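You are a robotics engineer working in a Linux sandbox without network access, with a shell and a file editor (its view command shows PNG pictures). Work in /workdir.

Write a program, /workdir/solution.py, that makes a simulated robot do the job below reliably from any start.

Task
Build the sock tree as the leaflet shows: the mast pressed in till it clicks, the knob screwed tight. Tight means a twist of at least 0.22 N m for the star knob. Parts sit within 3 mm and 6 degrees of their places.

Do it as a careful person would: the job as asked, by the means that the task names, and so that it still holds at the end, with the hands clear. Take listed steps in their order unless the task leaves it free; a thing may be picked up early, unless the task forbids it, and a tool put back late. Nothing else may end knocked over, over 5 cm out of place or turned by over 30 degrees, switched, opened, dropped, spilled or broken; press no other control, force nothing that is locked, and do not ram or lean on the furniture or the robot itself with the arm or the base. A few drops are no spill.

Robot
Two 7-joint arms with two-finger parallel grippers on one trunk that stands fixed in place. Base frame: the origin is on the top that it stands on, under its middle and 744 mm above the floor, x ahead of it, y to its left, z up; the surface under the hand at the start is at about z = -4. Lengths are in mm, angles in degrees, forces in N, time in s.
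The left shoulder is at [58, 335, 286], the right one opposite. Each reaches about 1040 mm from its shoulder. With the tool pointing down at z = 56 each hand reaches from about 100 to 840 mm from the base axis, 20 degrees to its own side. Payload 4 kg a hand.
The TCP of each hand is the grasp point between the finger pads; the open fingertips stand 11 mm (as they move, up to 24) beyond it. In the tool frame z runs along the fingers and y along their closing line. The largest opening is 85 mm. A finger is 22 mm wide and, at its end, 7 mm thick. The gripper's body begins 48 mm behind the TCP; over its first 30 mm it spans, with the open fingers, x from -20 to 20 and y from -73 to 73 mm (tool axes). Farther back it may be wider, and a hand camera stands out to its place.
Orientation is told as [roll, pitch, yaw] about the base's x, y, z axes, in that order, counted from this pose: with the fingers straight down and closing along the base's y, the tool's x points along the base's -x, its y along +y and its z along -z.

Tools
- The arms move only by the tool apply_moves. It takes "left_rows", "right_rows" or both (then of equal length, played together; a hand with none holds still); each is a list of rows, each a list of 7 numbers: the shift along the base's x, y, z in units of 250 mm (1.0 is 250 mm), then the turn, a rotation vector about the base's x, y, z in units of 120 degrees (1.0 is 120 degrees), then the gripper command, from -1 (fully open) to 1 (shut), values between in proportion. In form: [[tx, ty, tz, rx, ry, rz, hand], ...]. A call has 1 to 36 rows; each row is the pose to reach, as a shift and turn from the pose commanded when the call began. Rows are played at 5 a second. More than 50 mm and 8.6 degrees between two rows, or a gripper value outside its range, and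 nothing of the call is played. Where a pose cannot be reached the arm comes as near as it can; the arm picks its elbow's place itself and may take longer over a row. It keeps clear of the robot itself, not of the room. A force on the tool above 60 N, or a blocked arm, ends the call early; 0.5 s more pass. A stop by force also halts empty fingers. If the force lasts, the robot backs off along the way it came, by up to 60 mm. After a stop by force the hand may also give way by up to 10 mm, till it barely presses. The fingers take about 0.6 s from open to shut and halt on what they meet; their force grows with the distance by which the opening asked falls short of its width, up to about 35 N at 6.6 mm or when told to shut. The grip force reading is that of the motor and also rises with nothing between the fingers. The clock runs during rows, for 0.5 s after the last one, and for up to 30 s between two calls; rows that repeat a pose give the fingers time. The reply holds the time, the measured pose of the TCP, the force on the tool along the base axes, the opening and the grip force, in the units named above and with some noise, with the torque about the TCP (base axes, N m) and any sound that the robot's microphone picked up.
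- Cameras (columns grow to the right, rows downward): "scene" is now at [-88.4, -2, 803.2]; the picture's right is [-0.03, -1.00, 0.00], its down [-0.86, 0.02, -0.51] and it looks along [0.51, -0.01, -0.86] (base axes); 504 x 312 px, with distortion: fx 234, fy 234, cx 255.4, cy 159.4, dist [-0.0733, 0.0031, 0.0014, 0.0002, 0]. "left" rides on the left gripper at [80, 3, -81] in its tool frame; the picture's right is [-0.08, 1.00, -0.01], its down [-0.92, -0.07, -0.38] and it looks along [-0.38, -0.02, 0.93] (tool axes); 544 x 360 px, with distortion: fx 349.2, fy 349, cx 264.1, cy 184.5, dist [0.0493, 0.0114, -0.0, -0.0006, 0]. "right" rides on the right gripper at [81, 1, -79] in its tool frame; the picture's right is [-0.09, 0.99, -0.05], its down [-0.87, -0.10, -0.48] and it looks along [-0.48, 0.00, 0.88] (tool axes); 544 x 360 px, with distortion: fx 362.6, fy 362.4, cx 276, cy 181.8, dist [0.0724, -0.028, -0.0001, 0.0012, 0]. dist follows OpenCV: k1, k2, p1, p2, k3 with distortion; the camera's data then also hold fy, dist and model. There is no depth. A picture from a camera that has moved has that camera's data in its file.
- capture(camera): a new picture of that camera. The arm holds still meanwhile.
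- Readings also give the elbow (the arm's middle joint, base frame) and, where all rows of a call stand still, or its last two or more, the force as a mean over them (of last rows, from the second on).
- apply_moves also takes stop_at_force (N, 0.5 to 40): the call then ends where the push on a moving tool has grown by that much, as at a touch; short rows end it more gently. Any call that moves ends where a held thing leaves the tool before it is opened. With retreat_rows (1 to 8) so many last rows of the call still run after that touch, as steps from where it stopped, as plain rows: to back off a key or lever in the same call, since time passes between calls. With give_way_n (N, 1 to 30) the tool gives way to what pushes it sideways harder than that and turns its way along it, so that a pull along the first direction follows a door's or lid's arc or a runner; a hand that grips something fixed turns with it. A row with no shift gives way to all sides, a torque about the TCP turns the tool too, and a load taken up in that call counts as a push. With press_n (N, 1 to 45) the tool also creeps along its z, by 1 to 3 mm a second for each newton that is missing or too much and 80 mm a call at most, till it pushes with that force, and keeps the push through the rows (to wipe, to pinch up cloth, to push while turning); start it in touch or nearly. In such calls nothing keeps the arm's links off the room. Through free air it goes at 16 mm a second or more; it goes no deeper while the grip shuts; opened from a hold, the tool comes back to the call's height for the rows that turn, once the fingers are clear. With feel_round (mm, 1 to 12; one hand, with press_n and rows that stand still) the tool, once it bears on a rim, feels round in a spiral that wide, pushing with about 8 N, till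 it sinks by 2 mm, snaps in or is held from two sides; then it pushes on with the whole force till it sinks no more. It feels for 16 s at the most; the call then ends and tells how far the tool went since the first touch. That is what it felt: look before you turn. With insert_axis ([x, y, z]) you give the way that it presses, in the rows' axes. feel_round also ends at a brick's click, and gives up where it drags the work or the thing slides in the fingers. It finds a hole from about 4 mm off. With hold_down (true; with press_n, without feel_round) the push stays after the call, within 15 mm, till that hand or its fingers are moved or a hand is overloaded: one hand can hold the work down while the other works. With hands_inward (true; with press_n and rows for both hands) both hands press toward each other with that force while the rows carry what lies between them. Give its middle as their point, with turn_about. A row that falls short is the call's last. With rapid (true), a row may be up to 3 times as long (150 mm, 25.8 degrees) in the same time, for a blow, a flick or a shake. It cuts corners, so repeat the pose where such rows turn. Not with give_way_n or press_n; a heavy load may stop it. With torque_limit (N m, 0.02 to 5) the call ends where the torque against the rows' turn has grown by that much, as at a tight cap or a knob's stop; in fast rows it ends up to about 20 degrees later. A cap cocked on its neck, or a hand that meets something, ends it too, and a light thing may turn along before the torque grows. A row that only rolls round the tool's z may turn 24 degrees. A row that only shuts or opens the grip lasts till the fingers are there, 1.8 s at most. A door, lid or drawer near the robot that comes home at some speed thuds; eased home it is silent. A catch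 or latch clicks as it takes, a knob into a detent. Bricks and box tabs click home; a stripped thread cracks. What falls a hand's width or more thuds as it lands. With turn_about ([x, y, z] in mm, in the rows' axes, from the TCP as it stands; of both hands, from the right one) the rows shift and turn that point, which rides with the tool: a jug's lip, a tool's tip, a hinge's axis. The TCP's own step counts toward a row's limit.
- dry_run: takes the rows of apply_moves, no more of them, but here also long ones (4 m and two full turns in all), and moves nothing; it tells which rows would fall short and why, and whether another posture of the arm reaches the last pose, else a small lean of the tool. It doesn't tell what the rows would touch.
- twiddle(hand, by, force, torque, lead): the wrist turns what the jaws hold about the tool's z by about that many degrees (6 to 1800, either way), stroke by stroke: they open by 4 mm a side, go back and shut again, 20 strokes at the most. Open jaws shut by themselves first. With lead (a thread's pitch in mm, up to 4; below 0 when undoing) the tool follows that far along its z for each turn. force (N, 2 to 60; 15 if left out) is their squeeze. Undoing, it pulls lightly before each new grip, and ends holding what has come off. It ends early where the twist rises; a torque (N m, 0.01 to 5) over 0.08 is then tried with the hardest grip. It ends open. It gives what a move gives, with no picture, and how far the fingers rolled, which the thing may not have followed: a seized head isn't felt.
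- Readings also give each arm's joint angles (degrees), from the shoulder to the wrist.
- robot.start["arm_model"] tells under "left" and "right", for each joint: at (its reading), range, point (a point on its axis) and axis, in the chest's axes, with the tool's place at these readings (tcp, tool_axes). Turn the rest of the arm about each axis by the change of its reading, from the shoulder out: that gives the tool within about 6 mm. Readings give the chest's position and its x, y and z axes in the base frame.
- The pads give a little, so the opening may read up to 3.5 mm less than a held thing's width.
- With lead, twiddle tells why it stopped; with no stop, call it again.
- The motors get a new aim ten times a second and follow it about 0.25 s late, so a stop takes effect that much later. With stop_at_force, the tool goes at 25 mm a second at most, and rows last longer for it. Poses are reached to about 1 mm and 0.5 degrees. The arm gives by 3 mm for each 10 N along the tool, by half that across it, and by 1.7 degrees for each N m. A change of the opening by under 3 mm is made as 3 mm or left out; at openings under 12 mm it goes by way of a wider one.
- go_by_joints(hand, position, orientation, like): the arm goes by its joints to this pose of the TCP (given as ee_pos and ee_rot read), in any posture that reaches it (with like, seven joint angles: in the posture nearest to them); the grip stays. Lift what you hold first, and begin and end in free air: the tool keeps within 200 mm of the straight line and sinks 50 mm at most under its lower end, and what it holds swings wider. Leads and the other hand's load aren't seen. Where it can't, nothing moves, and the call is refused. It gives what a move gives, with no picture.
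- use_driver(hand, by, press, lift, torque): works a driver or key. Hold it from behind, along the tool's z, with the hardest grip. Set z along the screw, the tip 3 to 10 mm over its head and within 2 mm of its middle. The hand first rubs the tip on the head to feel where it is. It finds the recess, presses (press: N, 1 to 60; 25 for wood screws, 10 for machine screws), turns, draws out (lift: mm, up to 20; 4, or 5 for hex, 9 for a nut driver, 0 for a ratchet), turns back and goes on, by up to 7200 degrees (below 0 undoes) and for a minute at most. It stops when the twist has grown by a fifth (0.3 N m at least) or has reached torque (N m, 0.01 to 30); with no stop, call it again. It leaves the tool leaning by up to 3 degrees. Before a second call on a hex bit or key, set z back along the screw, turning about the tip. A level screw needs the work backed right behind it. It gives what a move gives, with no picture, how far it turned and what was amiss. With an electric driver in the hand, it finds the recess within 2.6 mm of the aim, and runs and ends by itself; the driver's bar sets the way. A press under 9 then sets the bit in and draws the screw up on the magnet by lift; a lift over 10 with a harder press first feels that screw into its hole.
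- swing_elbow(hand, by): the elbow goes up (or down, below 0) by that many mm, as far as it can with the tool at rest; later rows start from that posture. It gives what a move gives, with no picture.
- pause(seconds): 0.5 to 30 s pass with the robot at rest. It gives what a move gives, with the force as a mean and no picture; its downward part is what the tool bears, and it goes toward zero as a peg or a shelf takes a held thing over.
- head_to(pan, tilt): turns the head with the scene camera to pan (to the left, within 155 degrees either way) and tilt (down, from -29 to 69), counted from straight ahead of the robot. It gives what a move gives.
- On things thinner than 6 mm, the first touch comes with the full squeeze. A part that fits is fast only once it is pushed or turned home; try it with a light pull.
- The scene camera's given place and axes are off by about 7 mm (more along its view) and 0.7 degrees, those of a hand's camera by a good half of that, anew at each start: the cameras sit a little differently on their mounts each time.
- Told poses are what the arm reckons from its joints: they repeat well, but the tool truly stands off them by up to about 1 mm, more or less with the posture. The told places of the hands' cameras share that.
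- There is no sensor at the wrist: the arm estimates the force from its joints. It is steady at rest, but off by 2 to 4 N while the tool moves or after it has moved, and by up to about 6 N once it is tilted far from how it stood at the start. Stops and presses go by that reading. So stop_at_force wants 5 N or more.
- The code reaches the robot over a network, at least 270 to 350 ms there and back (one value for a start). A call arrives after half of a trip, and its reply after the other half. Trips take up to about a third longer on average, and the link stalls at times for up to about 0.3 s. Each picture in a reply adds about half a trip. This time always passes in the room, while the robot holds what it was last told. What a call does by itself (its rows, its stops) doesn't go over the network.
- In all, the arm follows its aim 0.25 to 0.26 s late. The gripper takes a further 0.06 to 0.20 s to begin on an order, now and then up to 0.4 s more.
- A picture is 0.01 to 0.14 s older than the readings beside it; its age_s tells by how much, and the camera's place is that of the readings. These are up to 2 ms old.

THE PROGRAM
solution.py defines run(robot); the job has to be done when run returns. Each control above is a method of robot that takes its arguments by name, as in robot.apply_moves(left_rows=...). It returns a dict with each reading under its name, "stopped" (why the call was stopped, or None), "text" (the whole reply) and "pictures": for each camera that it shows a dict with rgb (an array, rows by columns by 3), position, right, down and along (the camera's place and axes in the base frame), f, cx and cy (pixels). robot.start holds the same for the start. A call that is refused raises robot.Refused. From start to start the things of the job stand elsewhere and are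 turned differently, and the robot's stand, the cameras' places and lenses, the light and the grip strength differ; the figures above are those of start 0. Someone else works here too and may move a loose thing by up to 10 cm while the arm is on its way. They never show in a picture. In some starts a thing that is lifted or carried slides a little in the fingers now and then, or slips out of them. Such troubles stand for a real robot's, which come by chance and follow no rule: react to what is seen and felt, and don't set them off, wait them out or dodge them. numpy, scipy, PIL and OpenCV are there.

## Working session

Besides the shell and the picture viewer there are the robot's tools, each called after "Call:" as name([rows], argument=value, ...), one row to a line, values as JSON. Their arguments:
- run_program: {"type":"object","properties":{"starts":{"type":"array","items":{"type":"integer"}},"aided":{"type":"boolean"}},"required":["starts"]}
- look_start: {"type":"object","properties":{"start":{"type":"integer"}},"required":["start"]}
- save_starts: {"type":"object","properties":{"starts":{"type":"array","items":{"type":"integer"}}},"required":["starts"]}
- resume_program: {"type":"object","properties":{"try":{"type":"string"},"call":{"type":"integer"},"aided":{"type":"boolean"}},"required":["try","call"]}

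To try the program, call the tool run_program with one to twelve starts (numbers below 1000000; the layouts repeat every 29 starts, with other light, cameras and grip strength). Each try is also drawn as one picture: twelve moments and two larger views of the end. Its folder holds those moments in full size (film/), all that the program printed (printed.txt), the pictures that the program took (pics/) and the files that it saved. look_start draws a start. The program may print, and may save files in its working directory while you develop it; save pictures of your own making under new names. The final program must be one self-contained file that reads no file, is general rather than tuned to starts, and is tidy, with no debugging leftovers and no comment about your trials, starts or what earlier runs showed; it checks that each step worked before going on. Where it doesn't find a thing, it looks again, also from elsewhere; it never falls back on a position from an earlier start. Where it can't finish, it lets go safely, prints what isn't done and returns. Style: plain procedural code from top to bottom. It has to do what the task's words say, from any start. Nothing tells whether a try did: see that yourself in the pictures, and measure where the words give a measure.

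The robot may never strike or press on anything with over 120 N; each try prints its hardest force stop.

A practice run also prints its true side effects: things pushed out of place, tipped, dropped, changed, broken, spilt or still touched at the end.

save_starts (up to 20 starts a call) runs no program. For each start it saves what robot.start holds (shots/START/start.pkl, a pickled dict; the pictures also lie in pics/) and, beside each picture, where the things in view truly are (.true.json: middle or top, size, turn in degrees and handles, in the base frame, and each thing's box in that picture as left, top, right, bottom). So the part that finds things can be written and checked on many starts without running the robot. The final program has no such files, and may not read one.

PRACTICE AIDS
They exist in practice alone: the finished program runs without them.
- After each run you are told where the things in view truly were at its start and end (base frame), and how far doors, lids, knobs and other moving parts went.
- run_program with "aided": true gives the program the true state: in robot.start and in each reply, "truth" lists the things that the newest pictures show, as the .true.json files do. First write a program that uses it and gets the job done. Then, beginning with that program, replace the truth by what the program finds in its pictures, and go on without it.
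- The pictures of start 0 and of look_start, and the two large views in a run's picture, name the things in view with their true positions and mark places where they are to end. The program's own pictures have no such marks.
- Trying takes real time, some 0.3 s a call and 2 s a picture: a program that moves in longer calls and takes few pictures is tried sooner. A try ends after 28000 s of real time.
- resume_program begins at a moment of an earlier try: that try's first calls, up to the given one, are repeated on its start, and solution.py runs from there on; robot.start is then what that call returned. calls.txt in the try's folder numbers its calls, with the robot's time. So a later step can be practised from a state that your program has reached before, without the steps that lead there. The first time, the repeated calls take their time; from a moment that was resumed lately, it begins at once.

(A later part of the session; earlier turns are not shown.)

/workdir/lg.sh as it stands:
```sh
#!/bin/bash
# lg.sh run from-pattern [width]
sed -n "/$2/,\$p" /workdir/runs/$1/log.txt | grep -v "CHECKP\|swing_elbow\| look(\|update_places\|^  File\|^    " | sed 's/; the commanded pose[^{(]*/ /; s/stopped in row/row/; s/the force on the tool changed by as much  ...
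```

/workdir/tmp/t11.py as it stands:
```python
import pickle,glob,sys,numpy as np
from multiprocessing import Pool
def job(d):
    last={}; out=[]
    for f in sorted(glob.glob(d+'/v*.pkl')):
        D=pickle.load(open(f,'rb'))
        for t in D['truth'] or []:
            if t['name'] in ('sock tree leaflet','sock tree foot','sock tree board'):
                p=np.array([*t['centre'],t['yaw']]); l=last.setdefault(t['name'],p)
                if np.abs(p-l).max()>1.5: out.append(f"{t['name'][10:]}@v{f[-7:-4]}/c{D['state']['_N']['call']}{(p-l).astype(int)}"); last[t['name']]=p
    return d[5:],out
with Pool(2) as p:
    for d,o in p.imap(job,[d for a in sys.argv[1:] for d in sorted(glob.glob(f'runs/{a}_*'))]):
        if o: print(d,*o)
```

```bash
cd /workdir && ./lg.sh 032_start121 '^\[350 ' 220 | grep -v "TRAVEL FAILED" | head -60; ./py tmp/t11.py 032
```

```text
[350 t896]   see_held(right, [view124, view125]) -> None 
[350 t896]      seat 0.25 d [ 0.4  0.1 -0.1] [-0. -0. -0.] c [448.2 -11.2 220.6] ([448.0, -11.0, 221.0], -121.0, 0)
[350 t896]   astray(<[448.2 -11.2 212.1] z[  0   0 100] x[100   9   0]>, <[447.5 -11.6 211.9] z[  0   0 100] x[100   9   0]>) -> [0.84, 0.11] 
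[350 t896]  let_go(right)
[352 t902]  check_built(disc, <[447.5 -11.6 211.9] z[  0   0 100] x[100   9   0]>)
[354 t902]   astray(<[447.4 -11.7 212.5] z[ -1   1 100] x[100   9   1]>, <[447.5 -11.6 211.9] z[  0   0 100] x[100   9   0]>) -> [0.60, 0.60] 
[354 t902]      inplace disc 0.46 True
[354 t902] build(knob)
[354 t902]  locate(knob)
[359 t913]    detect(knob, [view128, view129], [<[539.  323.3   1.3] z[  0  -1 100] x[98 21  1]>]) -> [[0.73, <[539.2 323.    2.6] z[ -2   0 100] x[98 21  2]>]] 
[359 t913]  options 66 [('0.74', 'left', '[ 0.   0.  12.3]', '0'), ('0.74', 'left', '[ 0.   0.  12.3]', '0'), ('0.74', 'left', '[ 0.   0.  12.3]', '0')]
[363 t926]  unmoved(knob, view130) -> True 
[363 t926]  grasp(left, knob, {..}, <[538.8 323.   29.7] z[   2    0 -100] x[74 67  1]>)
[364 t926]   > apply_moves {'stop_at_force': 9} STOP: None  ([538.7, 323.4, 29.9], 'F', [3.3, -0.1, 1.0], 'M', [0.09, 0.44, 0.28], 'w', 53.1)
[365 t931]   shut 32.0 44.9 [3.4, 0.0, 1.1]
[365 t931]  -> True
[369 t940]  insert(left, 3, view131)
[369 t940]   look_on(left, <[447.5 -11.6 228.8] z[  0   0 100] x[100   9   0]>)
[372 t946]   -> True
[374 t946]   see_tree([mast, hub, disc], [447.5 -11.6 232.6], [view131, view133]) -> None 
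[374 t946]      tree 0.46 d [-0.4  0.  -0. ] [-0.1]
[374 t946]   see_held(left, [view133, view134]) -> None 
[374 t946]      seat 0.20 d [-0.3 -0.2  0.4] [-0.  -0.3  0. ] c [446.7 -10.8 261.5] ([447.0, -11.0, 263.0], 5.0, 1)
[376 t950]   > apply_moves {'stop_at_force': 7} STOP: None  ([447.3, -11.5, 270.6], 'F', [2.3, -0.3, 0.0], 'M', [0.15, 0.21, -0.01], 'w', 32.0)
[378 t951]   see_tree([mast, hub, disc], [447.5 -11.6 232.6], [view131, view135]) -> None 
[378 t951]      tree 0.50 d [-0.   0.2 -0. ] [0.]
[378 t951]   see_held(left, [view135, view136]) -> None 
[378 t951]      seat 0.23 d [ 0.1  0.  -0.1] [-0.  -0.2 -0. ] c [447.1 -11.4 252.9] ([447.0, -12.0, 254.0], 5.0, 0)
[380 t955]   > apply_moves {'stop_at_force': 7} STOP: None  ([447.4, -11.0, 267.0], 'F', [2.2, 0.4, -0.7], 'M', [0.1, 0.28, 0.04], 'w', 32.0)
[380 t957]   lower(left, <[447.2 -11.4 256.2] z[   1    1 -100] x[82 57  1]>, 9.06)
[381 t957]    > apply_moves {'stop_at_force': 6} STOP: row 6 (left hand): touch ([447.3, -10.8, 263.3], 'F', [3.0, 1.0, -0.2], 'M', [0.1, 0.47, 0.12], 'w', 32.0)
[383 t959]   see_held(left, [view137, view138]) -> None 
[383 t959]      seat 0.20 d [-0.1  0.2 -0. ] [-0.  -0.1  0. ] c [447.1 -10.9 245.6] ([447.0, -11.0, 247.0], 5.0, 0)
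[383 t959]   astray(<[447.  -11.  235.9] z[  0   0 100] x[100   8   0]>, <[447.  -11.3 228.8] z[  0   0 100] x[100   9   0]>) -> [7.17, 0.32] 
[384 t959]  > apply_moves {'press_n': 5, 'torque_limit': 0.3, 'turn_about': [-0.2898743971146587, -0.17207786173512218, -27.358640210696024]} STOP: None  ([447.1, -11.0, 262.7], 'F', [0.8, 0.3, 4.6], 'M', [0.35, 0.15, 0.
[384 t969]  let_go(left)
[386 t973]  check_built(knob, <[447.  -11.3 235.3] z[  0   0 100] x[-57  82   0]>)
[388 t973]   astray(<[447.3 -11.2 235.4] z[  0   0 100] x[-57  82   0]>, <[447.  -11.3 235.3] z[  0   0 100] x[-57  82   0]>) -> [0.28, 0.29] 
[388 t973]      inplace knob 0.45 True
[388 t973] screw_knob()
[392 t984]  see_tree([mast, hub, disc], [447.  -11.3 232.3], [view141], [3, 3, 0.05, 0.01, 0.01, 0.50]) -> None 
[392 t984]     tree 0.57 d [ 0.6 -1.   0. ] [-0.]
[393 t984]  > apply_moves {'stop_at_force': 9} STOP: None  ([447.7, -12.1, 262.1], 'F', [-1.4, -1.9, -0.2], 'M', [0.32, -0.65, -0.16], 'w', 55.1)
[394 t988]  > twiddle {'hand': 'right', 'by': 720, 'lead': 1.25, 'torque': 0.1} STOP: None {'left_mean force': [0.92, 0.33, -1.13], 'right_mean force': [-1.54, -1.85, -0.63], 'fingers rolled': 720.0, 'strokes': 6} ([447.
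[394 t988]     ['fingers rolled: 720.0', 'strokes: 6']
[395 t1051]  > twiddle {'hand': 'right', 'by': 720, 'lead': 1.25, 'torque': 0.1} STOP: None {'left_mean force': [0.89, 0.36, -1.09], 'right_mean force': [-0.57, -2.17, -0.44], 'fingers rolled': 720.0, 'strokes': 6} ([447
[395 t1051]     ['fingers rolled: 720.0', 'strokes: 6']
[396 t1113]  > twiddle {'hand': 'right', 'by': 720, 'lead': 1.25, 'torque': 0.1} STOP: the twist at the wrist rose to the torque asked for {'left_mean force': [0.92, 0.35, -1.11], 'right_mean force': [-0.53, -1.68, 0.32]
[396 t1113]     ['fingers rolled: 611.0', 'strokes: 6', 'stopped: the twist at the wrist rose to the torque asked for']
[397 t1172]  > twiddle {'hand': 'right', 'by': 50, 'lead': 1.25, 'torque': 0.3} STOP: the twist at the wrist rose to the torque asked for {'left_mean force': [1.0, 0.39, -1.07], 'right_mean force': [-1.46, -0.01, 0.58], 
[397 t1172]     ['fingers rolled: 11.0', 'strokes: 2', 'stopped: the twist at the wrist rose to the torque asked for']
032_start121 foot@v031/c74[-1 -3  0  1]
```

```bash
cd /workdir && ./build.py final && awk 'length>120' solution.py | head; cat src/a_base.py src/b_shapes.py
```

```text
1985 lines
"""Builds the sock tree: mast into the foot, then hub, four drying arms, clamp disc and star knob.

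Lengths are in mm and angles in degrees. A pose is a 4 x 4 matrix. A box is a 4 x 4 matrix too:
its columns are its three half edges and its middle.
"""
import functools
import itertools

import cv2
import numpy as np
from scipy.spatial.transform import Rotation

HANDS = ("left", "right")
OTHER = {"left": "right", "right": "left"}
SIDE = {"left": 1, "right": -1}
X, Y, Z = np.eye(3)
DOWN = np.diag([-1.0, 1.0, -1.0, 1.0])      # the tool with its fingers straight down
WIDE = 85.0                                 # the largest opening

RIG = {}        # the robot, its arm model and its newest readings
LENS = {}       # hand: its camera's data
TOLD = {}       # hand: the pose of its camera in the tool frame, as the robot tells it
MOUNT = {}      # hand: that pose as measured
JAWS = {}       # hand: the opening last asked for
TRAIL = {}      # hand: the stations of its last way through free air
HELD = {}       # hand: the name of the part that it holds, its width and its seat (its pose in the tool frame)
SITE = {}       # the kit's scale, the height of board and table, and what stands fixed
PLACE = {}      # part: its pose as last seen
BUILT = []      # the parts that are in the tree
MISSED = []     # the tool poses at which a pick has failed
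HEARD = []      # the sounds that the microphone has picked up


class Trouble(Exception):
    """A step did not work."""


def need(condition, complaint):
    if not condition:
        raise Trouble(complaint)


# ---------------------------------------------------------------- geometry

def norm(v):
    return np.linalg.norm(v, axis=-1)


def unit(v):
    v = np.asarray(v, float)
    return v / np.maximum(norm(v), 1e-9)[..., None]


def dot(a, b):
    return (a * b).sum(-1)


def across(v, axis):
    """What is left of v without its part along a unit axis."""
    return v - dot(v, axis)[..., None] * axis


def angle(a, b):
    return np.degrees(np.arccos(np.clip(dot(unit(a), unit(b)), -1, 1)))


def heading(degrees):
    return np.array([np.cos(np.radians(degrees)), np.sin(np.radians(degrees)), 0.0])


def pose(at=(0, 0, 0), turn=(0, 0, 0)):
    """A pose from a place and a rotation vector."""
    result = np.eye(4)
    result[:3, :3] = cv2.Rodrigues(np.radians(np.asarray(turn, float)))[0]
    result[:3, 3] = at
    return result


def frame(at, z, x):
    """A pose with the given z axis and an x axis as near to the given one as can be."""
    result = pose(at)
    z = unit(z)
    x = unit(across(np.asarray(x, float), z))
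    result[:3, :3] = np.array([x, np.cross(z, x), z]).T
    return result


def inv(a):
    return np.linalg.inv(a)


def shifted(a, by):
    return pose(by) @ a


def carry(a, points):
    return np.asarray(points, float) @ a[:3, :3].T + a[:3, 3]


def turn_between(a, b):
    """The rotation vector, in the base's axes, that takes pose a to pose b."""
    return Rotation.from_matrix(b[:3, :3] @ a[:3, :3].T).as_rotvec(degrees=True)


def box(x, y, z):
    """The box that spans these three ranges."""
    ranges = np.array([x, y, z], float)
    result = np.diag([*np.abs(ranges[:, 1] - ranges[:, 0]) / 2, 1])
    result[:3, 3] = ranges.mean(1)
    return result


def beam(a, b, half_x, half_y, x=X):
    """The box round the line from a to b."""
    along = np.subtract(b, a)
    return frame(a, along, x) @ box((-half_x, half_x), (-half_y, half_y), (0, norm(along)))


def gaps(movers, others, most=40.0):
    """For each set of boxes in movers, its least distance from the other boxes (below 0: overlap)."""
    a = movers.reshape(-1, 4, 4)
    spread_a, spread_b = np.abs(a[:, :3, :3]).sum(2), np.abs(others[:, :3, :3]).sum(2)
    apart = np.abs(a[:, None, :3, 3] - others[None, :, :3, 3]) - spread_a[:, None] - spread_b[None]
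    i, j = np.nonzero(apart.max(2) < most)
    halves = np.concatenate([a[i, :3, :3], others[j, :3, :3]], 2)
    faces = unit(halves.transpose(0, 2, 1))
    skew = np.cross(faces[:, :3, None], faces[:, None, 3:]).reshape(-1, 9, 3)
    axes = np.concatenate([faces, unit(skew + 1e-7)], 1)
    between = np.abs(dot(axes, (a[i, :3, 3] - others[j, :3, 3])[:, None]))
    result = np.full(len(a), most)
    np.minimum.at(result, i, (between - np.abs(axes @ halves).sum(2)).max(1))
    return result.reshape(movers.shape[:-2]).min(-1)


# ---------------------------------------------------------------- the kit's shapes, at scale 1

def ring(radius, count=24, x=0.0):
    turns = np.arange(count) * 2 * np.pi / count
    return np.array([x + radius * np.cos(turns), radius * np.sin(turns)]).T


def oblong(half_x, half_y, x=0.0, y=0.0, cut=0.0):
    corners = []
    for a, b in ((1, 1), (-1, 1), (-1, -1), (1, -1)):
        pair = [(a * half_x, b * (half_y - cut)), (a * (half_x - cut), b * half_y)][::a * b]
        corners += pair if cut else pair[:1]
    return np.array(corners) + (x, y)


def square(half, **more):
    return oblong(half, half, **more)


SOCKET_TOP, SHOULDER, STUD_TIP = 44.8, 168.1, 229.6     # heights on the foot and along the mast
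HUB_HIGH, HOLE_OUT = 24.0, 18.9                         # the hub, and its outer holes from its middle
BAR_HIGH, LEG_LONG, PEGS = 11.6, 19.7, (79.9, 126.8)    # a drying arm; x runs from its leg along its bar
DISC_HIGH = 17.9
BOARD_THICK, FOOT_SPOT = 8.8, (0, -28.7, 0)             # the board, and the place for the foot on it

# Each thing is a set of upright prisms: colour, outline, lower and upper end.
# A hole is drawn where it opens, at the second height.
KIT = {
    "foot": [("white", ring(74.4, 72), 0, 11), ("white", square(17.6, cut=2), 14, SOCKET_TOP),
             ("hole", square(10.3), 14, SOCKET_TOP)],
    "mast": [("wood", square(9.9), 0, SHOULDER), ("wood", square(5.95), SHOULDER, 191.3),
             ("steel", ring(3.75, 12), 191.3, STUD_TIP)],
    "hub": [("teal", square(28.75, cut=2.7), 0, HUB_HIGH), ("hole", square(6.35), 0, HUB_HIGH),
            *[("hole", square(5.3, x=x, y=y), 0, HUB_HIGH) for x, y in ring(HOLE_OUT, 4)]],
    "arm": [("wood", oblong(70.45, 5.8, x=64), 0, BAR_HIGH), ("wood", square(4.87), -LEG_LONG, 0),
            *[("teal", ring(2.8, 10, x), BAR_HIGH, 24.1) for x in PEGS]],
    "disc": [("white", ring(26.4, 48), 0, 6.5), ("white", ring(11.5), 6.5, DISC_HIGH),
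             ("hole", ring(4.5, 16), 0, DISC_HIGH), ("hole", ring(4.5, 16), DISC_HIGH, 0)],
    "knob": [("red", ring(15.55 + 1.2 * np.cos(np.arange(36) * np.pi / 3), 36), 6, 19.9), ("red", ring(8.8, 16), 0, 6),
             ("hole", ring(11.2), 0, 20.5), ("hole", ring(4, 16), 6, 0)],
    "board": [("white", oblong(355, 153), -BOARD_THICK, 0),
              *[("wood", oblong(80, 4.5, x=240, y=y), 0, 21) for y in (-37, 37)],
              *[("wood", oblong(22, 4, x=-165, y=y), 0, 8) for y in (-37, 80)]],
    "leaflet": [("white", oblong(210, 148.5, y=148.5), -1, 0)],
}
ARMS = ("arm 1", "arm 2", "arm 3", "arm 4")
SLIM = {"mast": Z, "arm": X}    # the long parts, each with the axis along it
SHAPES = {}


def kind(name):
    return name.split()[0]


def make_shape(pieces, scale, spacing):
    """Boxes, bounding planes and points along the edges of a thing made of upright prisms."""
    boxes, solids, edges = [], [], []
    for number, (colour, outline, low, high) in enumerate(pieces):
        low, high = low * scale, high * scale
        corners = np.c_[outline * scale, np.zeros(len(outline))]
        following = np.roll(corners, -1, 0)
        walls = unit(np.cross(following - corners, Z))
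        lines = []
        for a, b, wall, before in zip(corners, following, walls, np.roll(walls, 1, 0)):
            if colour == "hole":
                face = Z if high > low else -Z
                lines.append((a + high * Z, b + high * Z, face, -face, -wall))
            else:
                lines += [(a + high * Z, b + high * Z, wall, Z, wall + Z),
                          (a + low * Z, b + low * Z, wall, -Z, wall - Z),
                          (a + low * Z, a + high * Z, wall, before, wall + before)]
        for a, b, face, other_face, outward in lines:
            count = max(1, int(norm(b - a) / spacing + 0.4))
            edges += [(a + (b - a) * (k + 0.5) / count, unit(b - a), face, other_face, outward, number, colour)
                      for k in range(count)]
        if colour != "hole":
            solids.append(np.vstack([np.c_[walls, -dot(walls, corners)], [0, 0, 1, -high], [0, 0, -1, low]]))
            bounds = box(*np.array([corners.min(0), corners.max(0)]).T[:2], (low, high))
            if len(corners) > 20:
                boxes += [pose(turn=Z * turn) @ bounds @ np.diag([1, 0.27, 1, 1]) for turn in range(0, 180, 30)]
            else:
                boxes.append(bounds)
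    names = ("points", "tangents", "faces", "other faces", "outward", "piece", "colour")
    return dict(zip(names, map(np.array, zip(*edges))), boxes=np.array(boxes), solids=solids)


def shape(name):
    key = kind(name), SITE["scale"]
    if key not in SHAPES:
        scale, spacing = (1.0, 8.0) if name in ("board", "leaflet") else (SITE["scale"], 3.0)
        SHAPES[key] = make_shape(KIT[kind(name)], scale, spacing)
    return SHAPES[key]


def middle(name):
    points = shape(name)["points"]
    return (points.min(0) + points.max(0)) / 2


def centre(name, at):
    return carry(at, middle(name))
```

```bash
cd /workdir && cat src/c_see.py
```

```text
# ---------------------------------------------------------------- pictures

def hands_in_view(hand, tool):
    """The boxes of a hand's own fingers, and of the other hand where that is at work."""
    other = OTHER[hand]
    busy = tool_pose(other) @ hand_boxes(opening_of(other)) if other in HELD else []
    return np.array([*tool @ finger_boxes(opening_of(hand)), *busy])


def make_view(picture, camera):
    """A picture with its lens, the camera's pose and the boxes of the hands that may be in its way."""
    view = dict(picture, camera=camera, own=np.zeros((0, 4, 4)))
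    view["eye"] = frame(picture["position"], picture["along"], picture["right"])
    if camera in HANDS:
        view["tool"] = view["eye"] @ inv(TOLD[camera])
        view["own"] = hands_in_view(camera, view["tool"])
    return develop(view)


def develop(view):
    """Brings a view in line with what is known of its camera's place and colour cast."""
    gain = SITE["gain"].get(view["camera"], np.full(3, 1 / 128))
    view["image"] = cv2.GaussianBlur((view["rgb"] * gain).astype(np.float32), (0, 0), 0.7)
    if view["camera"] in HANDS:
        view["eye"] = view["tool"] @ MOUNT[view["camera"]]
    return view


def snap(camera):
    return make_view(RIG["robot"].capture(camera=camera)["pictures"][camera], camera)


def distort(view, x, y):
    k1, k2, p1, p2, k3 = view["dist"]
    r2 = np.minimum(x * x + y * y, 3.0)
    radial = 1 + r2 * (k1 + r2 * (k2 + r2 * k3))
    return np.stack([x * radial + 2 * p1 * x * y + p2 * (r2 + 2 * x * x),
                     y * radial + 2 * p2 * x * y + p1 * (r2 + 2 * y * y)], -1)


def project(view, points, eye=None):
    eye = view["eye"] if eye is None else eye
    local = (points - eye[:3, 3]) @ eye[:3, :3]
    flat = np.clip(local[..., :2] / np.maximum(local[..., 2:], 1e-3), -4, 4)
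    return distort(view, flat[..., 0], flat[..., 1]) * (view["f"], view["fy"]) + (view["cx"], view["cy"])


def rays(view, pixels):
    wanted = (np.asarray(pixels, float) - (view["cx"], view["cy"])) / (view["f"], view["fy"])
    flat = wanted
    for _ in range(12):
        flat = flat + wanted - distort(view, flat[..., 0], flat[..., 1])
    return unit(np.concatenate([flat, np.ones_like(flat[..., :1])], -1) @ view["eye"][:3, :3].T)


def at_height(view, pixels, height):
    eye, way = view["eye"][:3, 3], rays(view, pixels)
    return eye + way * (height - eye[2]) / np.minimum(way[..., 2:], -1e-3)


def sample(image, pixels):
    """The picture's values between its pixels."""
    flat = pixels.reshape(-1, 2).astype(np.float32)
    padded = np.zeros((len(flat) // 1024 + 1, 1024, 2), np.float32)
    padded.reshape(-1, 2)[:len(flat)] = flat
    values = cv2.remap(image, padded, None, cv2.INTER_LINEAR, borderMode=cv2.BORDER_REPLICATE)
    return values.reshape(-1, *image.shape[2:])[:len(flat)].reshape(pixels.shape[:-1] + image.shape[2:])


def in_picture(view, pixels, margin=3):
    return ((pixels > margin) & (pixels < np.array(view["rgb"].shape[1::-1]) - 1 - margin)).all(-1)


def behind(points, eye, solids):
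    """Which points are hidden from the eye by convex solids, each given by its planes."""
    if not len(solids) or not len(points):
        return np.zeros(len(points), bool)
    planes = np.concatenate(solids)
    firsts = np.cumsum([0] + [len(solid) for solid in solids[:-1]])
    near = points @ planes[:, :3].T + planes[:, 3] + 0.1 * norm(planes[:, :3])
    far = planes[:, :3] @ eye + planes[:, 3]
    crossing = near / (near - far + 1e-12)
    enters = np.maximum.reduceat(np.where(near > far, crossing, 0), firsts, 1)
    leaves = np.minimum.reduceat(np.where(near > far, 1, crossing), firsts, 1)
    return (np.maximum(enters, 0) < np.minimum(leaves, 1)).any(1)


def box_solids(boxes, grow=1.0):
    sides = inv(boxes)[:, :3]
    planes = np.concatenate([sides, -sides], 1)
    planes[..., 3] -= 1 + grow * norm(planes[..., :3])
    return list(planes)


def in_sight(view, points):
    solids = box_solids(np.concatenate([view["own"], SITE["screens"]]), 2.0)
    return in_picture(view, project(view, points)) & ~behind(points, view["eye"][:3, 3], solids)


def likeness(rgb, colour):
    """From 0 to 1, how well values fit a colour. The board's grey is (1, 1, 1)."""
    red, green, blue = np.moveaxis(np.log(np.maximum(rgb, 0) + 0.06), -1, 0)
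    if colour == "teal":
        measure = (green - red - 0.05) / 0.25
    elif colour == "red":
        measure = (red - green - 0.33) / 0.2
    elif colour == "wood":
        measure = (red - blue - 0.1) / 0.2
    elif colour == "white":
        measure = (0.4 - np.abs(red - blue) - np.abs(red - green) / 2) / 0.15
    else:
        measure = np.ones_like(red)
    return np.clip(measure, 0, 1)


# ---------------------------------------------------------------- fitting shapes to pictures

def visible_edges(form, at, view):
    """The edge points that the view shows: their numbers, pixels, outward normals, and which are outline."""
    eye = carry(inv(at), view["eye"][:3, 3])
    toward = unit(eye - form["points"])
    one, two = dot(toward, form["faces"]), dot(toward, form["other faces"])
    outline = (np.maximum(one, two) > 0) & (np.minimum(one, two) <= 0)
    outline &= (form["colour"] != "hole") | (one > 0.3)
    crease = (np.minimum(one, two) > 0.25) & (dot(form["faces"], form["other faces"]) < 0.5)
    index = np.nonzero(outline | crease)[0]
    index = index[in_sight(view, carry(at, form["points"][index]))]
    lifted = form["points"][index] + 0.15 * form["outward"][index] * (form["colour"][index] != "hole")[:, None]
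    index = index[~behind(lifted, eye, form["solids"])]
    points = form["points"][index]
    pixels = project(view, carry(at, points))
    tangents = project(view, carry(at, points + form["tangents"][index])) - pixels
    normals = unit(tangents[:, ::-1] * (1, -1))
    outward = project(view, carry(at, points + form["outward"][index])) - pixels
    return index, pixels, normals * np.where(dot(normals, outward) < 0, -1, 1)[:, None], outline[index]


def contrast(change, level):
    """The strength of a change of colour; a change of hue counts for more than a shadow's."""
    relative = change / (level + 0.15)
    shade = relative.mean(-1)
    return np.sqrt(shade ** 2 + 4 * ((relative - shade[..., None]) ** 2).sum(-1))


def match_edges(form, at, view, reach):
    """Looks for each visible edge point along its normal, up to reach pixels either way."""
    index, pixels, normals, outline = visible_edges(form, at, view)
    steps = np.arange(-np.ceil(reach) - 3, np.ceil(reach) + 3.1, 0.5)
    lines = pixels[:, None] + normals[:, None] * steps[:, None]
    sideways = (normals[:, ::-1] * (1.2, -1.2))[:, None]
    strips = sample(view["image"], np.array([lines - sideways, lines, lines + sideways]))
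    profile = strips.mean(0)
    level = profile.mean(1, keepdims=True)
    strength = contrast(profile[:, 7:-3] - profile[:, 3:-7], level) / 2
    skew = contrast(strips[2, :, 6:-6] - strips[0, :, 6:-6], level) / 2.4
    before, peak, after = strength[:, :-2], strength[:, 1:-1], strength[:, 2:]
    inner, outer, steps = profile[:, 2:-10], profile[:, 10:-2], steps[6:-6]
    worth = np.clip((peak - 1.5 * skew) / (peak + 0.015), 0, 1) * (peak >= before) * (peak > after)
    for colour in set(form["colour"][index]):
        these = form["colour"][index] == colour
        if colour == "hole":
            worth[these] *= inner[these].sum(-1) > outer[these].sum(-1)
        else:
            worth[these] *= 0.15 + 0.85 * likeness(inner[these], colour)
            if colour in ("teal", "red", "wood"):
                worth[these & outline] *= 1 - 0.3 * likeness(outer[these & outline], colour)
    best = np.arange(len(index)), (worth * np.exp(-0.5 * (steps / reach) ** 2)).argmax(1)
    bend = np.minimum(before[best] + after[best] - 2 * peak[best], -1e-9)
    offset = steps[best[1]] + np.clip(0.25 * (before[best] - after[best]) / bend, -0.5, 0.5)
    return dict(view=view, piece=form["piece"][index], points=form["points"][index], normals=normals, offset=offset,
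                found=pixels + normals * offset[:, None], worth=worth[best], outline=outline)


def misses(match, at, eye=None):
    return dot(project(match["view"], carry(at, match["points"]), eye) - match["found"], match["normals"])


def settle(residuals, worth, start, spread, width):
    """Robust least squares. The unknowns are expected within their spread of zero."""
    x, pull = np.array(start, float), 1 / np.square(spread)
    for _ in range(3):
        now = residuals(x)
        slope = np.array([residuals(x + 0.01 * step) - now for step in np.eye(len(x))]) / 0.01
        weighted = slope * worth / (1 + (now / width) ** 2) ** 2 / max(width, 1.0) ** 2
        x -= np.linalg.solve(weighted @ slope.T + np.diag(pull), weighted @ now + pull * x)
    return x


def support(matches):
    """From 0 to 1, how much of a shape's outline the pictures bear out. Small pieces get extra weight."""
    hits = np.concatenate([(m["worth"] * np.exp(-0.5 * (m["offset"] / 1.2) ** 2))[m["outline"]] for m in matches])
    pieces = np.concatenate([m["piece"][m["outline"]] for m in matches])
    weights = 1 / np.sqrt(np.bincount(pieces)[pieces])
    return hits @ weights / (weights.sum() + 0.6)


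def fit(form, at, views, reaches=(8, 5, 3, 2, 2), spread=(5, 5, 5, 5, 5, 5), pivot=None):
    """Moves a shape till its edges lie on the pictures'. Gives its pose and its support.

    The spread tells how far it may shift along, and turn about, the axes of the pivot
    (the base's axes through the shape's middle, if none is given); two more numbers
    let it stretch by so many percent along the first two.
    """
    pivot = pose(carry(at, form["points"].mean(0))) if pivot is None else pivot
    rest, x = inv(pivot) @ at, np.zeros(len(spread))

    def moved(x):
        stretch = np.ones(4)
        stretch[:len(x) - 6] += x[6:] / 100
        return pivot @ pose(x[:3], x[3:6]) * stretch @ rest

    for reach in reaches:
        matches = [match_edges(form, moved(x), view, reach) for view in views]
        worth = np.concatenate([m["worth"] * np.where(m["outline"], 1, 0.3) for m in matches])
        x = settle(lambda x: np.concatenate([misses(m, moved(x)) for m in matches]), worth, x, spread, 0.7 * reach)
    return moved(x), support([match_edges(form, moved(x), view, 2) for view in views])


def calibrate(views, foot):
    """Finds, from views of the foot, its pose, the kit's scale and how the hand cameras really sit."""
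    form, told = shape("foot"), dict(MOUNT)
    spread = np.array([20, 20, 20, 0.02, 0.02, 20, 10] + [1.5, 1.5, 1.5, 0.15, 0.15, 0.15] * 2)
    x = np.zeros(len(spread))

    def state(x):
        at = foot @ pose(x[:3], x[3:6]) @ np.diag([1 + x[6] / 100] * 3 + [1])
        return at, {hand: told[hand] @ pose(x[k:k + 3], x[k + 3:k + 6]) for hand, k in zip(HANDS, (7, 13))}

    def residuals(x):
        at, mounts = state(x)
        return np.concatenate([misses(m, at, m["view"]["tool"] @ mounts[m["view"]["camera"]]) for m in matches])

    for reach in (14, 10, 6, 4, 2, 2):
        at, mounts = state(x)
        matches = [match_edges(form, at, dict(v, eye=v["tool"] @ mounts[v["camera"]]), reach) for v in views]
        x = settle(residuals, np.concatenate([m["worth"] for m in matches]), x, spread, 0.7 * reach)
    MOUNT.update(state(x)[1])
    SITE["scale"] *= 1 + x[6] / 100
    return foot @ pose(x[:3], x[3:6]), support(matches)
```

```bash
cd /workdir && cat src/e_find.py
```

```text
# ---------------------------------------------------------------- finding things in pictures

LEAST_RATING = {"mast": 0.4, "hub": 0.4, "arm": 0.28, "disc": 0.38, "knob": 0.3}
# How a drying arm may lie: its roll about its bar, and how high its inner and outer peg then are.
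ARM_LIES = [*itertools.product((90, -90), ((3, 3), (24, 28), (14, 5))),
            *itertools.product([0], ((39, 39), (26, 18), (14, 18))), *itertools.product((160, 180, 200), [(7, 7)])]


def edge_map(views, height, cell):
    """The pictures' edges laid onto a level plane: its grid, and each edge's strength and doubled direction."""
    corners = square(0.5, x=0.5, y=0.5)
    seen = np.concatenate([at_height(view, corners * view["rgb"].shape[1::-1], height) for view in views])
    low, high = np.maximum(seen.min(0)[:2], (-150, -800)), np.minimum(seen.max(0)[:2], (1100, 800))
    x, y = np.meshgrid(*(np.arange(a, max(b, a + 100), cell) for a, b in zip(low, high)))
    grid = np.stack([x, y, np.full_like(x, height)], -1)
    total, count = np.zeros(x.shape, complex), np.zeros(x.shape)
    for view in views:
        pixels = project(view, grid)
        flat = np.log(sample(cv2.GaussianBlur(view["image"], (0, 0), 0.7), pixels) + 0.15)
        flat = 2 * flat - 1.4 * flat.mean(-1, keepdims=True)
        slope = cv2.Sobel(flat, -1, 1, 0) / 8 + 1j * cv2.Sobel(flat, -1, 0, 1) / 8
        doubled = (slope ** 2).sum(-1)
        total += in_picture(view, pixels) * doubled / (np.abs(doubled) + 0.04 ** 2)
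        count += in_picture(view, pixels)
    field = total / np.maximum(count, 1)
    return grid, np.dstack([field.real, field.imag]).astype(np.float32)


def outline_places(views, height, outline, yaws, cell, most):
    """The level poses at which an outline best lies on the pictures' edges."""
    grid, field = edge_map(views, height, cell)
    field = cv2.GaussianBlur(field, (0, 0), 0.8)
    corners = (outline[:, 0] + 1j * outline[:, 1]) / cell
    sides = [(a, b - a, int(abs(b - a)) + 1) for a, b in zip(corners, np.roll(corners, -1))]
    points = np.concatenate([a + side * (np.arange(count) + 0.5) / count for a, side, count in sides])
    normals = np.concatenate([np.full(count, 1j * side / abs(side)) for _, side, count in sides])
    half = int(np.abs(points).max()) + 2
    field = np.pad(field, ((half, half), (half, half), (0, 0)))
    scores = []
    for spin in np.exp(1j * np.radians(yaws)):
        spots, doubled = np.round(points * spin) + half * (1 + 1j), (normals * spin) ** 2
        pattern = np.zeros((2 * half + 1, 2 * half + 1, 2), np.float32)
        np.add.at(pattern, (spots.imag.astype(int), spots.real.astype(int)), np.c_[doubled.real, doubled.imag])
        scores.append(cv2.matchTemplate(field, pattern, cv2.TM_CCORR) / len(points))
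    best, yaw = np.max(scores, 0), np.array(yaws)[np.argmax(scores, 0)]
    peaks = (best == cv2.dilate(best, np.ones((11, 11)))) & (best > 0.12)
    return [pose(grid[peaks][k], Z * yaw[peaks][k]) for k in np.argsort(-best[peaks])[:most]]


def blobs(view, colour, height, least, most):
    """The middle pixels of the patches of a colour whose area, at that height, is within these bounds."""
    mask = (likeness(cv2.GaussianBlur(view["image"], (0, 0), 0.7), colour) > 0.35).astype(np.uint8)
    _, _, stats, middles = cv2.connectedComponentsWithStats(mask)
    depth = dot(at_height(view, middles[1:], height) - view["eye"][:3, 3], view["eye"][:3, 2])
    area = stats[1:, cv2.CC_STAT_AREA] * (depth / view["f"]) ** 2
    return middles[1:][(area > least) & (area < most) & (depth < 650)]


def bare_bars(view, pegs):
    """Where wooden bars lie on the board with none of these pegs beside them, other than the rack's and the tree's."""
    height, bars = SITE["level"] + 26, []
    known = blocked(view, np.concatenate([tree_boxes(), SITE["fixed"]["board"][1:]]))
    for bar in outline_places([view], height, oblong(70.45, 5.8) * SITE["scale"], range(0, 180, 3), 2.5, 8):
        pixels = project(view, carry(bar, np.outer(range(-60, 61, 5), X)))
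        wood = likeness(sample(view["image"], pixels), "wood") * in_sight(known, at_height(view, pixels, height - 23))
        pegged = (np.abs(carry(inv(bar), at_height(view, pegs, height))) < (80, 25, 1)).all(1).sum() > 1
        if wood.mean() > 0.35 and not pegged and on_board(bar[None, :3, 3], 10):
            bars.append(bar)
    return bars


def guesses(name, view):
    """Lists of poses in which the part may lie, one list for each spot that looks like it."""
    scale, level = SITE["scale"], SITE["level"]
    over, sideways = pose(turn=X * 180), pose(turn=X * 90)

    def lying(spot, turns):
        return [pose(spot, Z * yaw) @ tipped @ pose(-middle(name)) for tipped, yaws in turns for yaw in yaws]

    if name == "hub":
        spots = at_height(view, blobs(view, "teal", level + 15, 700, 7000), level + 12)
        return [lying(spot, [(pose(), range(0, 90, 18)), (sideways, range(0, 180, 20))]) for spot in spots]
    if name == "knob":
        spots = at_height(view, blobs(view, "red", level + 12, 300, 1800), level + 11)
        turns = [(pose(), (0, 20, 40)), (over, (0, 20, 40)), (sideways, range(0, 360, 30))]
        return [lying(spot, turns) for spot in spots]
    if name == "disc":
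        spots = outline_places([view], level + 4, ring(26.4 * scale), [0], 2.0, 4)
        return [lying(spot[:3, 3] + 4 * Z, [(pose(), [0]), (over, [0])]) for spot in spots]
    if name == "mast":
        spots = outline_places([view], level + 18, oblong(84, 11) * scale, range(0, 180, 3), 2.5, 4)
        return [[spot @ pose(turn=Y * turn) @ pose(-Z * (84 * scale + off))
                 for turn in (90, -90) for off in (-10, 0, 10, 20)] for spot in spots]
    teal = blobs(view, "teal", level + 15, 6, 260)[:24]
    found = [[bar @ pose(turn=Z * yaw) @ pose(turn=X * roll) @ pose(-X * (64 * scale + off))
              for roll in (160, 180, 200) for off in (-8, 0, 8)]
             for bar in (bare_bars(view, teal) if "mast" in BUILT else ()) for yaw in (0, 180)]
    for pegs in itertools.permutations(teal, 2):
        poses = []
        for roll, heights in ARM_LIES:
            inner, outer = (at_height(view, peg, level + height) for peg, height in zip(pegs, heights))
            if abs(norm(outer - inner) / (scale * (PEGS[1] - PEGS[0])) - 1) < 0.15:
                along = unit(outer - inner)
                poses.append(frame((inner + outer) / 2, across(Z, along), along) @ pose(turn=X * roll)
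                             @ pose(-scale * np.array([np.mean(PEGS), 0, 18.5])))
        found += [poses] if poses else []
    return found


def on_board(points, margin):
    return (np.abs(carry(inv(SITE["board"]), points))[:, :2] + margin < (355, 153)).all()


def plausible(name, at):
    """From 0 to 1, whether a part could lie like this: near the board, not sunk into it and not high over it."""
    u, v, height = carry(inv(SITE["board"]) @ at, shape(name)["points"]).T
    ground = np.select([np.abs(v) > 175, (np.abs(u) > 335) | (np.abs(v) > 142)], [-45, -BOARD_THICK])
    sunk = np.max(ground - height)
    amiss = max(sunk - 3, height.min() - 25, 0)
    return (abs(u.mean()) < 620 and abs(v.mean()) < 380) / (1 + (amiss / 11) ** 2)


def same_spot(name, a, b):
    """Whether two poses can only be two readings of one part."""
    pegs = np.outer(PEGS, X) + 18 * Z
    if kind(name) == "arm" and norm((carry(a, pegs)[:, None] - carry(b, pegs))[..., :2]).min(1).max() < 15:
        return True
    boxes = shape(name)["boxes"]
    return gaps((a @ boxes[:1])[None], b @ boxes[:1])[0] < -3.5


def showing(name, at, views, share=0.5):
    """The views that show most of a part, the nearest first."""
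    points = carry(at, shape(name)["points"][::7])
    return sorted((view for view in views if in_sight(view, points).mean() > share),
                  key=lambda view: norm(view["eye"][:3, 3] - points.mean(0)))


def rated_fit(name, at, views):
    """Fits a loose part. Its rating drops where the pose is unlikely or a piece of it is out of sight.

    A drying arm on its back shows little more than any wooden edge does, so it has to fit well.
    """
    form = shape(name)
    at, score = fit(form, at, views, (4, 3, 2, 2))
    seen = np.any([in_sight(view, carry(at, form["points"])) for view in views], 0)
    least = min(seen[form["piece"] == piece].mean() for piece in set(form["piece"]))
    rating = score * plausible(name, at) * (0.7 + 0.3 * least)
    doubtful = kind(name) == "arm" and at[2, 2] < -0.5 and rating < 0.48
    return rating / 2 if doubtful else rating, at


def best_of(items):
    return max(items, key=lambda item: item[0], default=(0, None))


def polish(name, at, views):
    """Fits a part anew from tilts all round its pose, as it may lie propped on an edge."""
    best = rated_fit(name, at, views)
    for _ in range(2):
        at = best[1]
        pivot = frame(centre(name, at), Z, at[:3, 2] + X / 99 if name == "mast" else at[:3, 0] + X / 99)
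        pitch = 6 if kind(name) in SLIM else 13
        tilts = [pivot @ pose(turn=(a, b, 0)) @ inv(pivot) for a in (-13, 0, 13) for b in (-pitch, 0, pitch)]
        best = best_of([best] + [rated_fit(name, tilt @ at, views) for tilt in tilts])
    return best


def detect(name, views, known):
    """Where such a part lies in the views: (rating, pose), the best first. The known poses are tried as well."""
    form, found = shape(name), []
    for view in views:
        for poses in guesses(name, view) + [[at] for at in known]:
            poses = [at for at in poses if plausible(name, at) > 0.15 and in_sight(view, centre(name, at)[None])[0]]
            tried = sorted((fit(form, at, [view], (6, 4, 2), (5, 5, 3, 3, 3, 8)) for at in poses), key=lambda t: -t[1])
            for at, first in tried[:3]:
                used = showing(name, at, views)[:4]
                if first > max(0.25, tried[0][1] - 0.1) and used:
                    ray = unit(centre(name, at) - view["eye"][:3, 3])
                    at = max((shifted(at, ray * by) for by in (0, -5, 5, -10, 10, -16, 16)),
                             key=lambda at: support([match_edges(form, at, v, 2) for v in used]))
                    found.append(rated_fit(name, at, used))
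    distinct = []
    for score, at in sorted(found, key=lambda item: -item[0]):
        if score > 0.2 and showing(name, at, views) and not any(same_spot(name, at, kept) for _, kept in distinct):
            distinct.append(polish(name, at, showing(name, at, views)[:4]))
    return sorted(distinct, key=lambda item: -item[0])


def rough_board(view):
    """The board in a picture of the head's camera, a grey oblong with wood all round: (rating, pose)."""
    rim, outward = (shape("board")[key][shape("board")["piece"] == 0] for key in ("points", "faces"))
    rated = []
    for at in outline_places([view], 0, oblong(355, 153), range(0, 180, 2), 10.0, 12):
        inside, outside = (sample(view["image"], project(view, carry(at, rim + outward * by))) for by in (-26, 22))
        warmer = np.log((outside + 0.05) / (inside + 0.05)) @ (1, 0, -1)
        rated.append((np.mean(warmer > 0.12), at))
    return best_of(rated)


def balance_colours(views):
    """Sets each camera's gains so that the board comes out as (1, 1, 1)."""
    points = carry(SITE["board"], list(itertools.product(range(-320, 321, 10), range(-120, 121, 10), [0])))
    for camera in {view["camera"] for view in views}:
        greys = [sample(v["rgb"], project(v, points[in_sight(v, points)])) for v in views if v["camera"] == camera]
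        SITE["gain"][camera] = 1 / np.median(np.concatenate(greys), 0)
    for view in views:
        develop(view)


def fit_board(views):
    """Fits the board with its rack, from where it was seen and from where the foot stands, and notes it as fixed."""
    seen, fits = SITE["board"] @ pose(Z * (SITE["level"] - SITE["board"][2, 3])), []
    for turn, length in itertools.product((0, 180), (0.975, 1, 1.03)):
        turned = seen @ pose(turn=Z * turn)
        for at in (turned, shifted(turned, PLACE["foot"][:3, 3] - carry(turned, FOOT_SPOT))):
            fits.append(fit(shape("board"), at @ np.diag([length, 1, 1, 1]), views, (12, 6, 3, 2),
                            (15, 15, 0.02, 0.01, 0.01, 3, 3, 3), pivot=at))
    _, at = best_of((score, at) for at, score in fits)
    SITE["board"] = frame(at[:3, 3], Z, at[:3, 0])
    SITE["fixed"]["board"] = at @ shape("board")["boxes"]


def fit_leaflet(views):
    """Finds the leaflet, which leans back beside the board, and notes it as a fixed thing. Gives its rating."""
    form = shape("leaflet")

    def rated(at, score):
        """A fit counts as far as it has paper inside its rim and wood outside, and more behind the foot."""
        inside, outside = (carry(at, form["points"] + by * form["faces"]) for by in (-10, 10))
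        borne = [in_sight(view, outside) * likeness(sample(view["image"], project(view, inside)), "white")
                 * likeness(sample(view["image"], project(view, outside)), "wood") for view in views]
        sides = carry(inv(SITE["board"]), [at[:3, 3], PLACE["foot"][:3, 3]])[:, 1]
        return score * np.max(borne, 0).mean() * (1 if sides.prod() > 0 else 0.6), at

    SITE["screens"], tried = np.zeros((0, 4, 4)), []
    for turn, u, v in itertools.product((0, 180), range(-160, 161, 40), (195, 225, 260)):
        stand = SITE["board"] @ pose(turn=Z * turn) @ pose((u, v, -BOARD_THICK))
        leaning = stand @ pose(turn=X * 62)
        tried.append(rated(*fit(form, leaning, views, (20, 12, 5), (40, 40, 0.1, 0.1, 0.02, 8), stand)))
    tried.sort(key=lambda item: -item[0])
    score, at = best_of(rated(*fit(form, at, views, (10, 6, 3, 2), (9, 9, 1, 0.3, 0.3, 3))) for _, at in tried[:6])
    SITE["screens"] = np.array([at @ box((-214, 214), (-2, 302), (-8, 2))])
    SITE["fixed"]["leaflet"] = [SITE["screens"][0], at @ box((-235, 235), (110, 325), (-20, 14)),
                                frame(at[:3, 3], Z, at[:3, 0]) @ box((-235, 235), (125, 215), (0, 240))]
    return score


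def rough_foot(views, scales):
    """The foot on the board, for a kit of one of these scales: (support, pose, scale)."""
    tried = [(0, None, None)]
    for scale in scales:
        form = make_shape(KIT["foot"], scale, 3.0)
        spots = outline_places(views, SITE["level"] + 10, ring(74.4 * scale), [0], 3.0, 30)
        for spot in [spot for spot in spots if on_board(spot[None, :3, 3], 20)][:3]:
            for yaw in (0, 22, 45, 67):
                at, score = fit(form, spot @ pose(-10 * Z, Z * yaw), views, (8, 5, 3), (8, 8, 8, 0.01, 0.01, 15))
                tried.append((score, at, scale))
    return best_of(tried)
```

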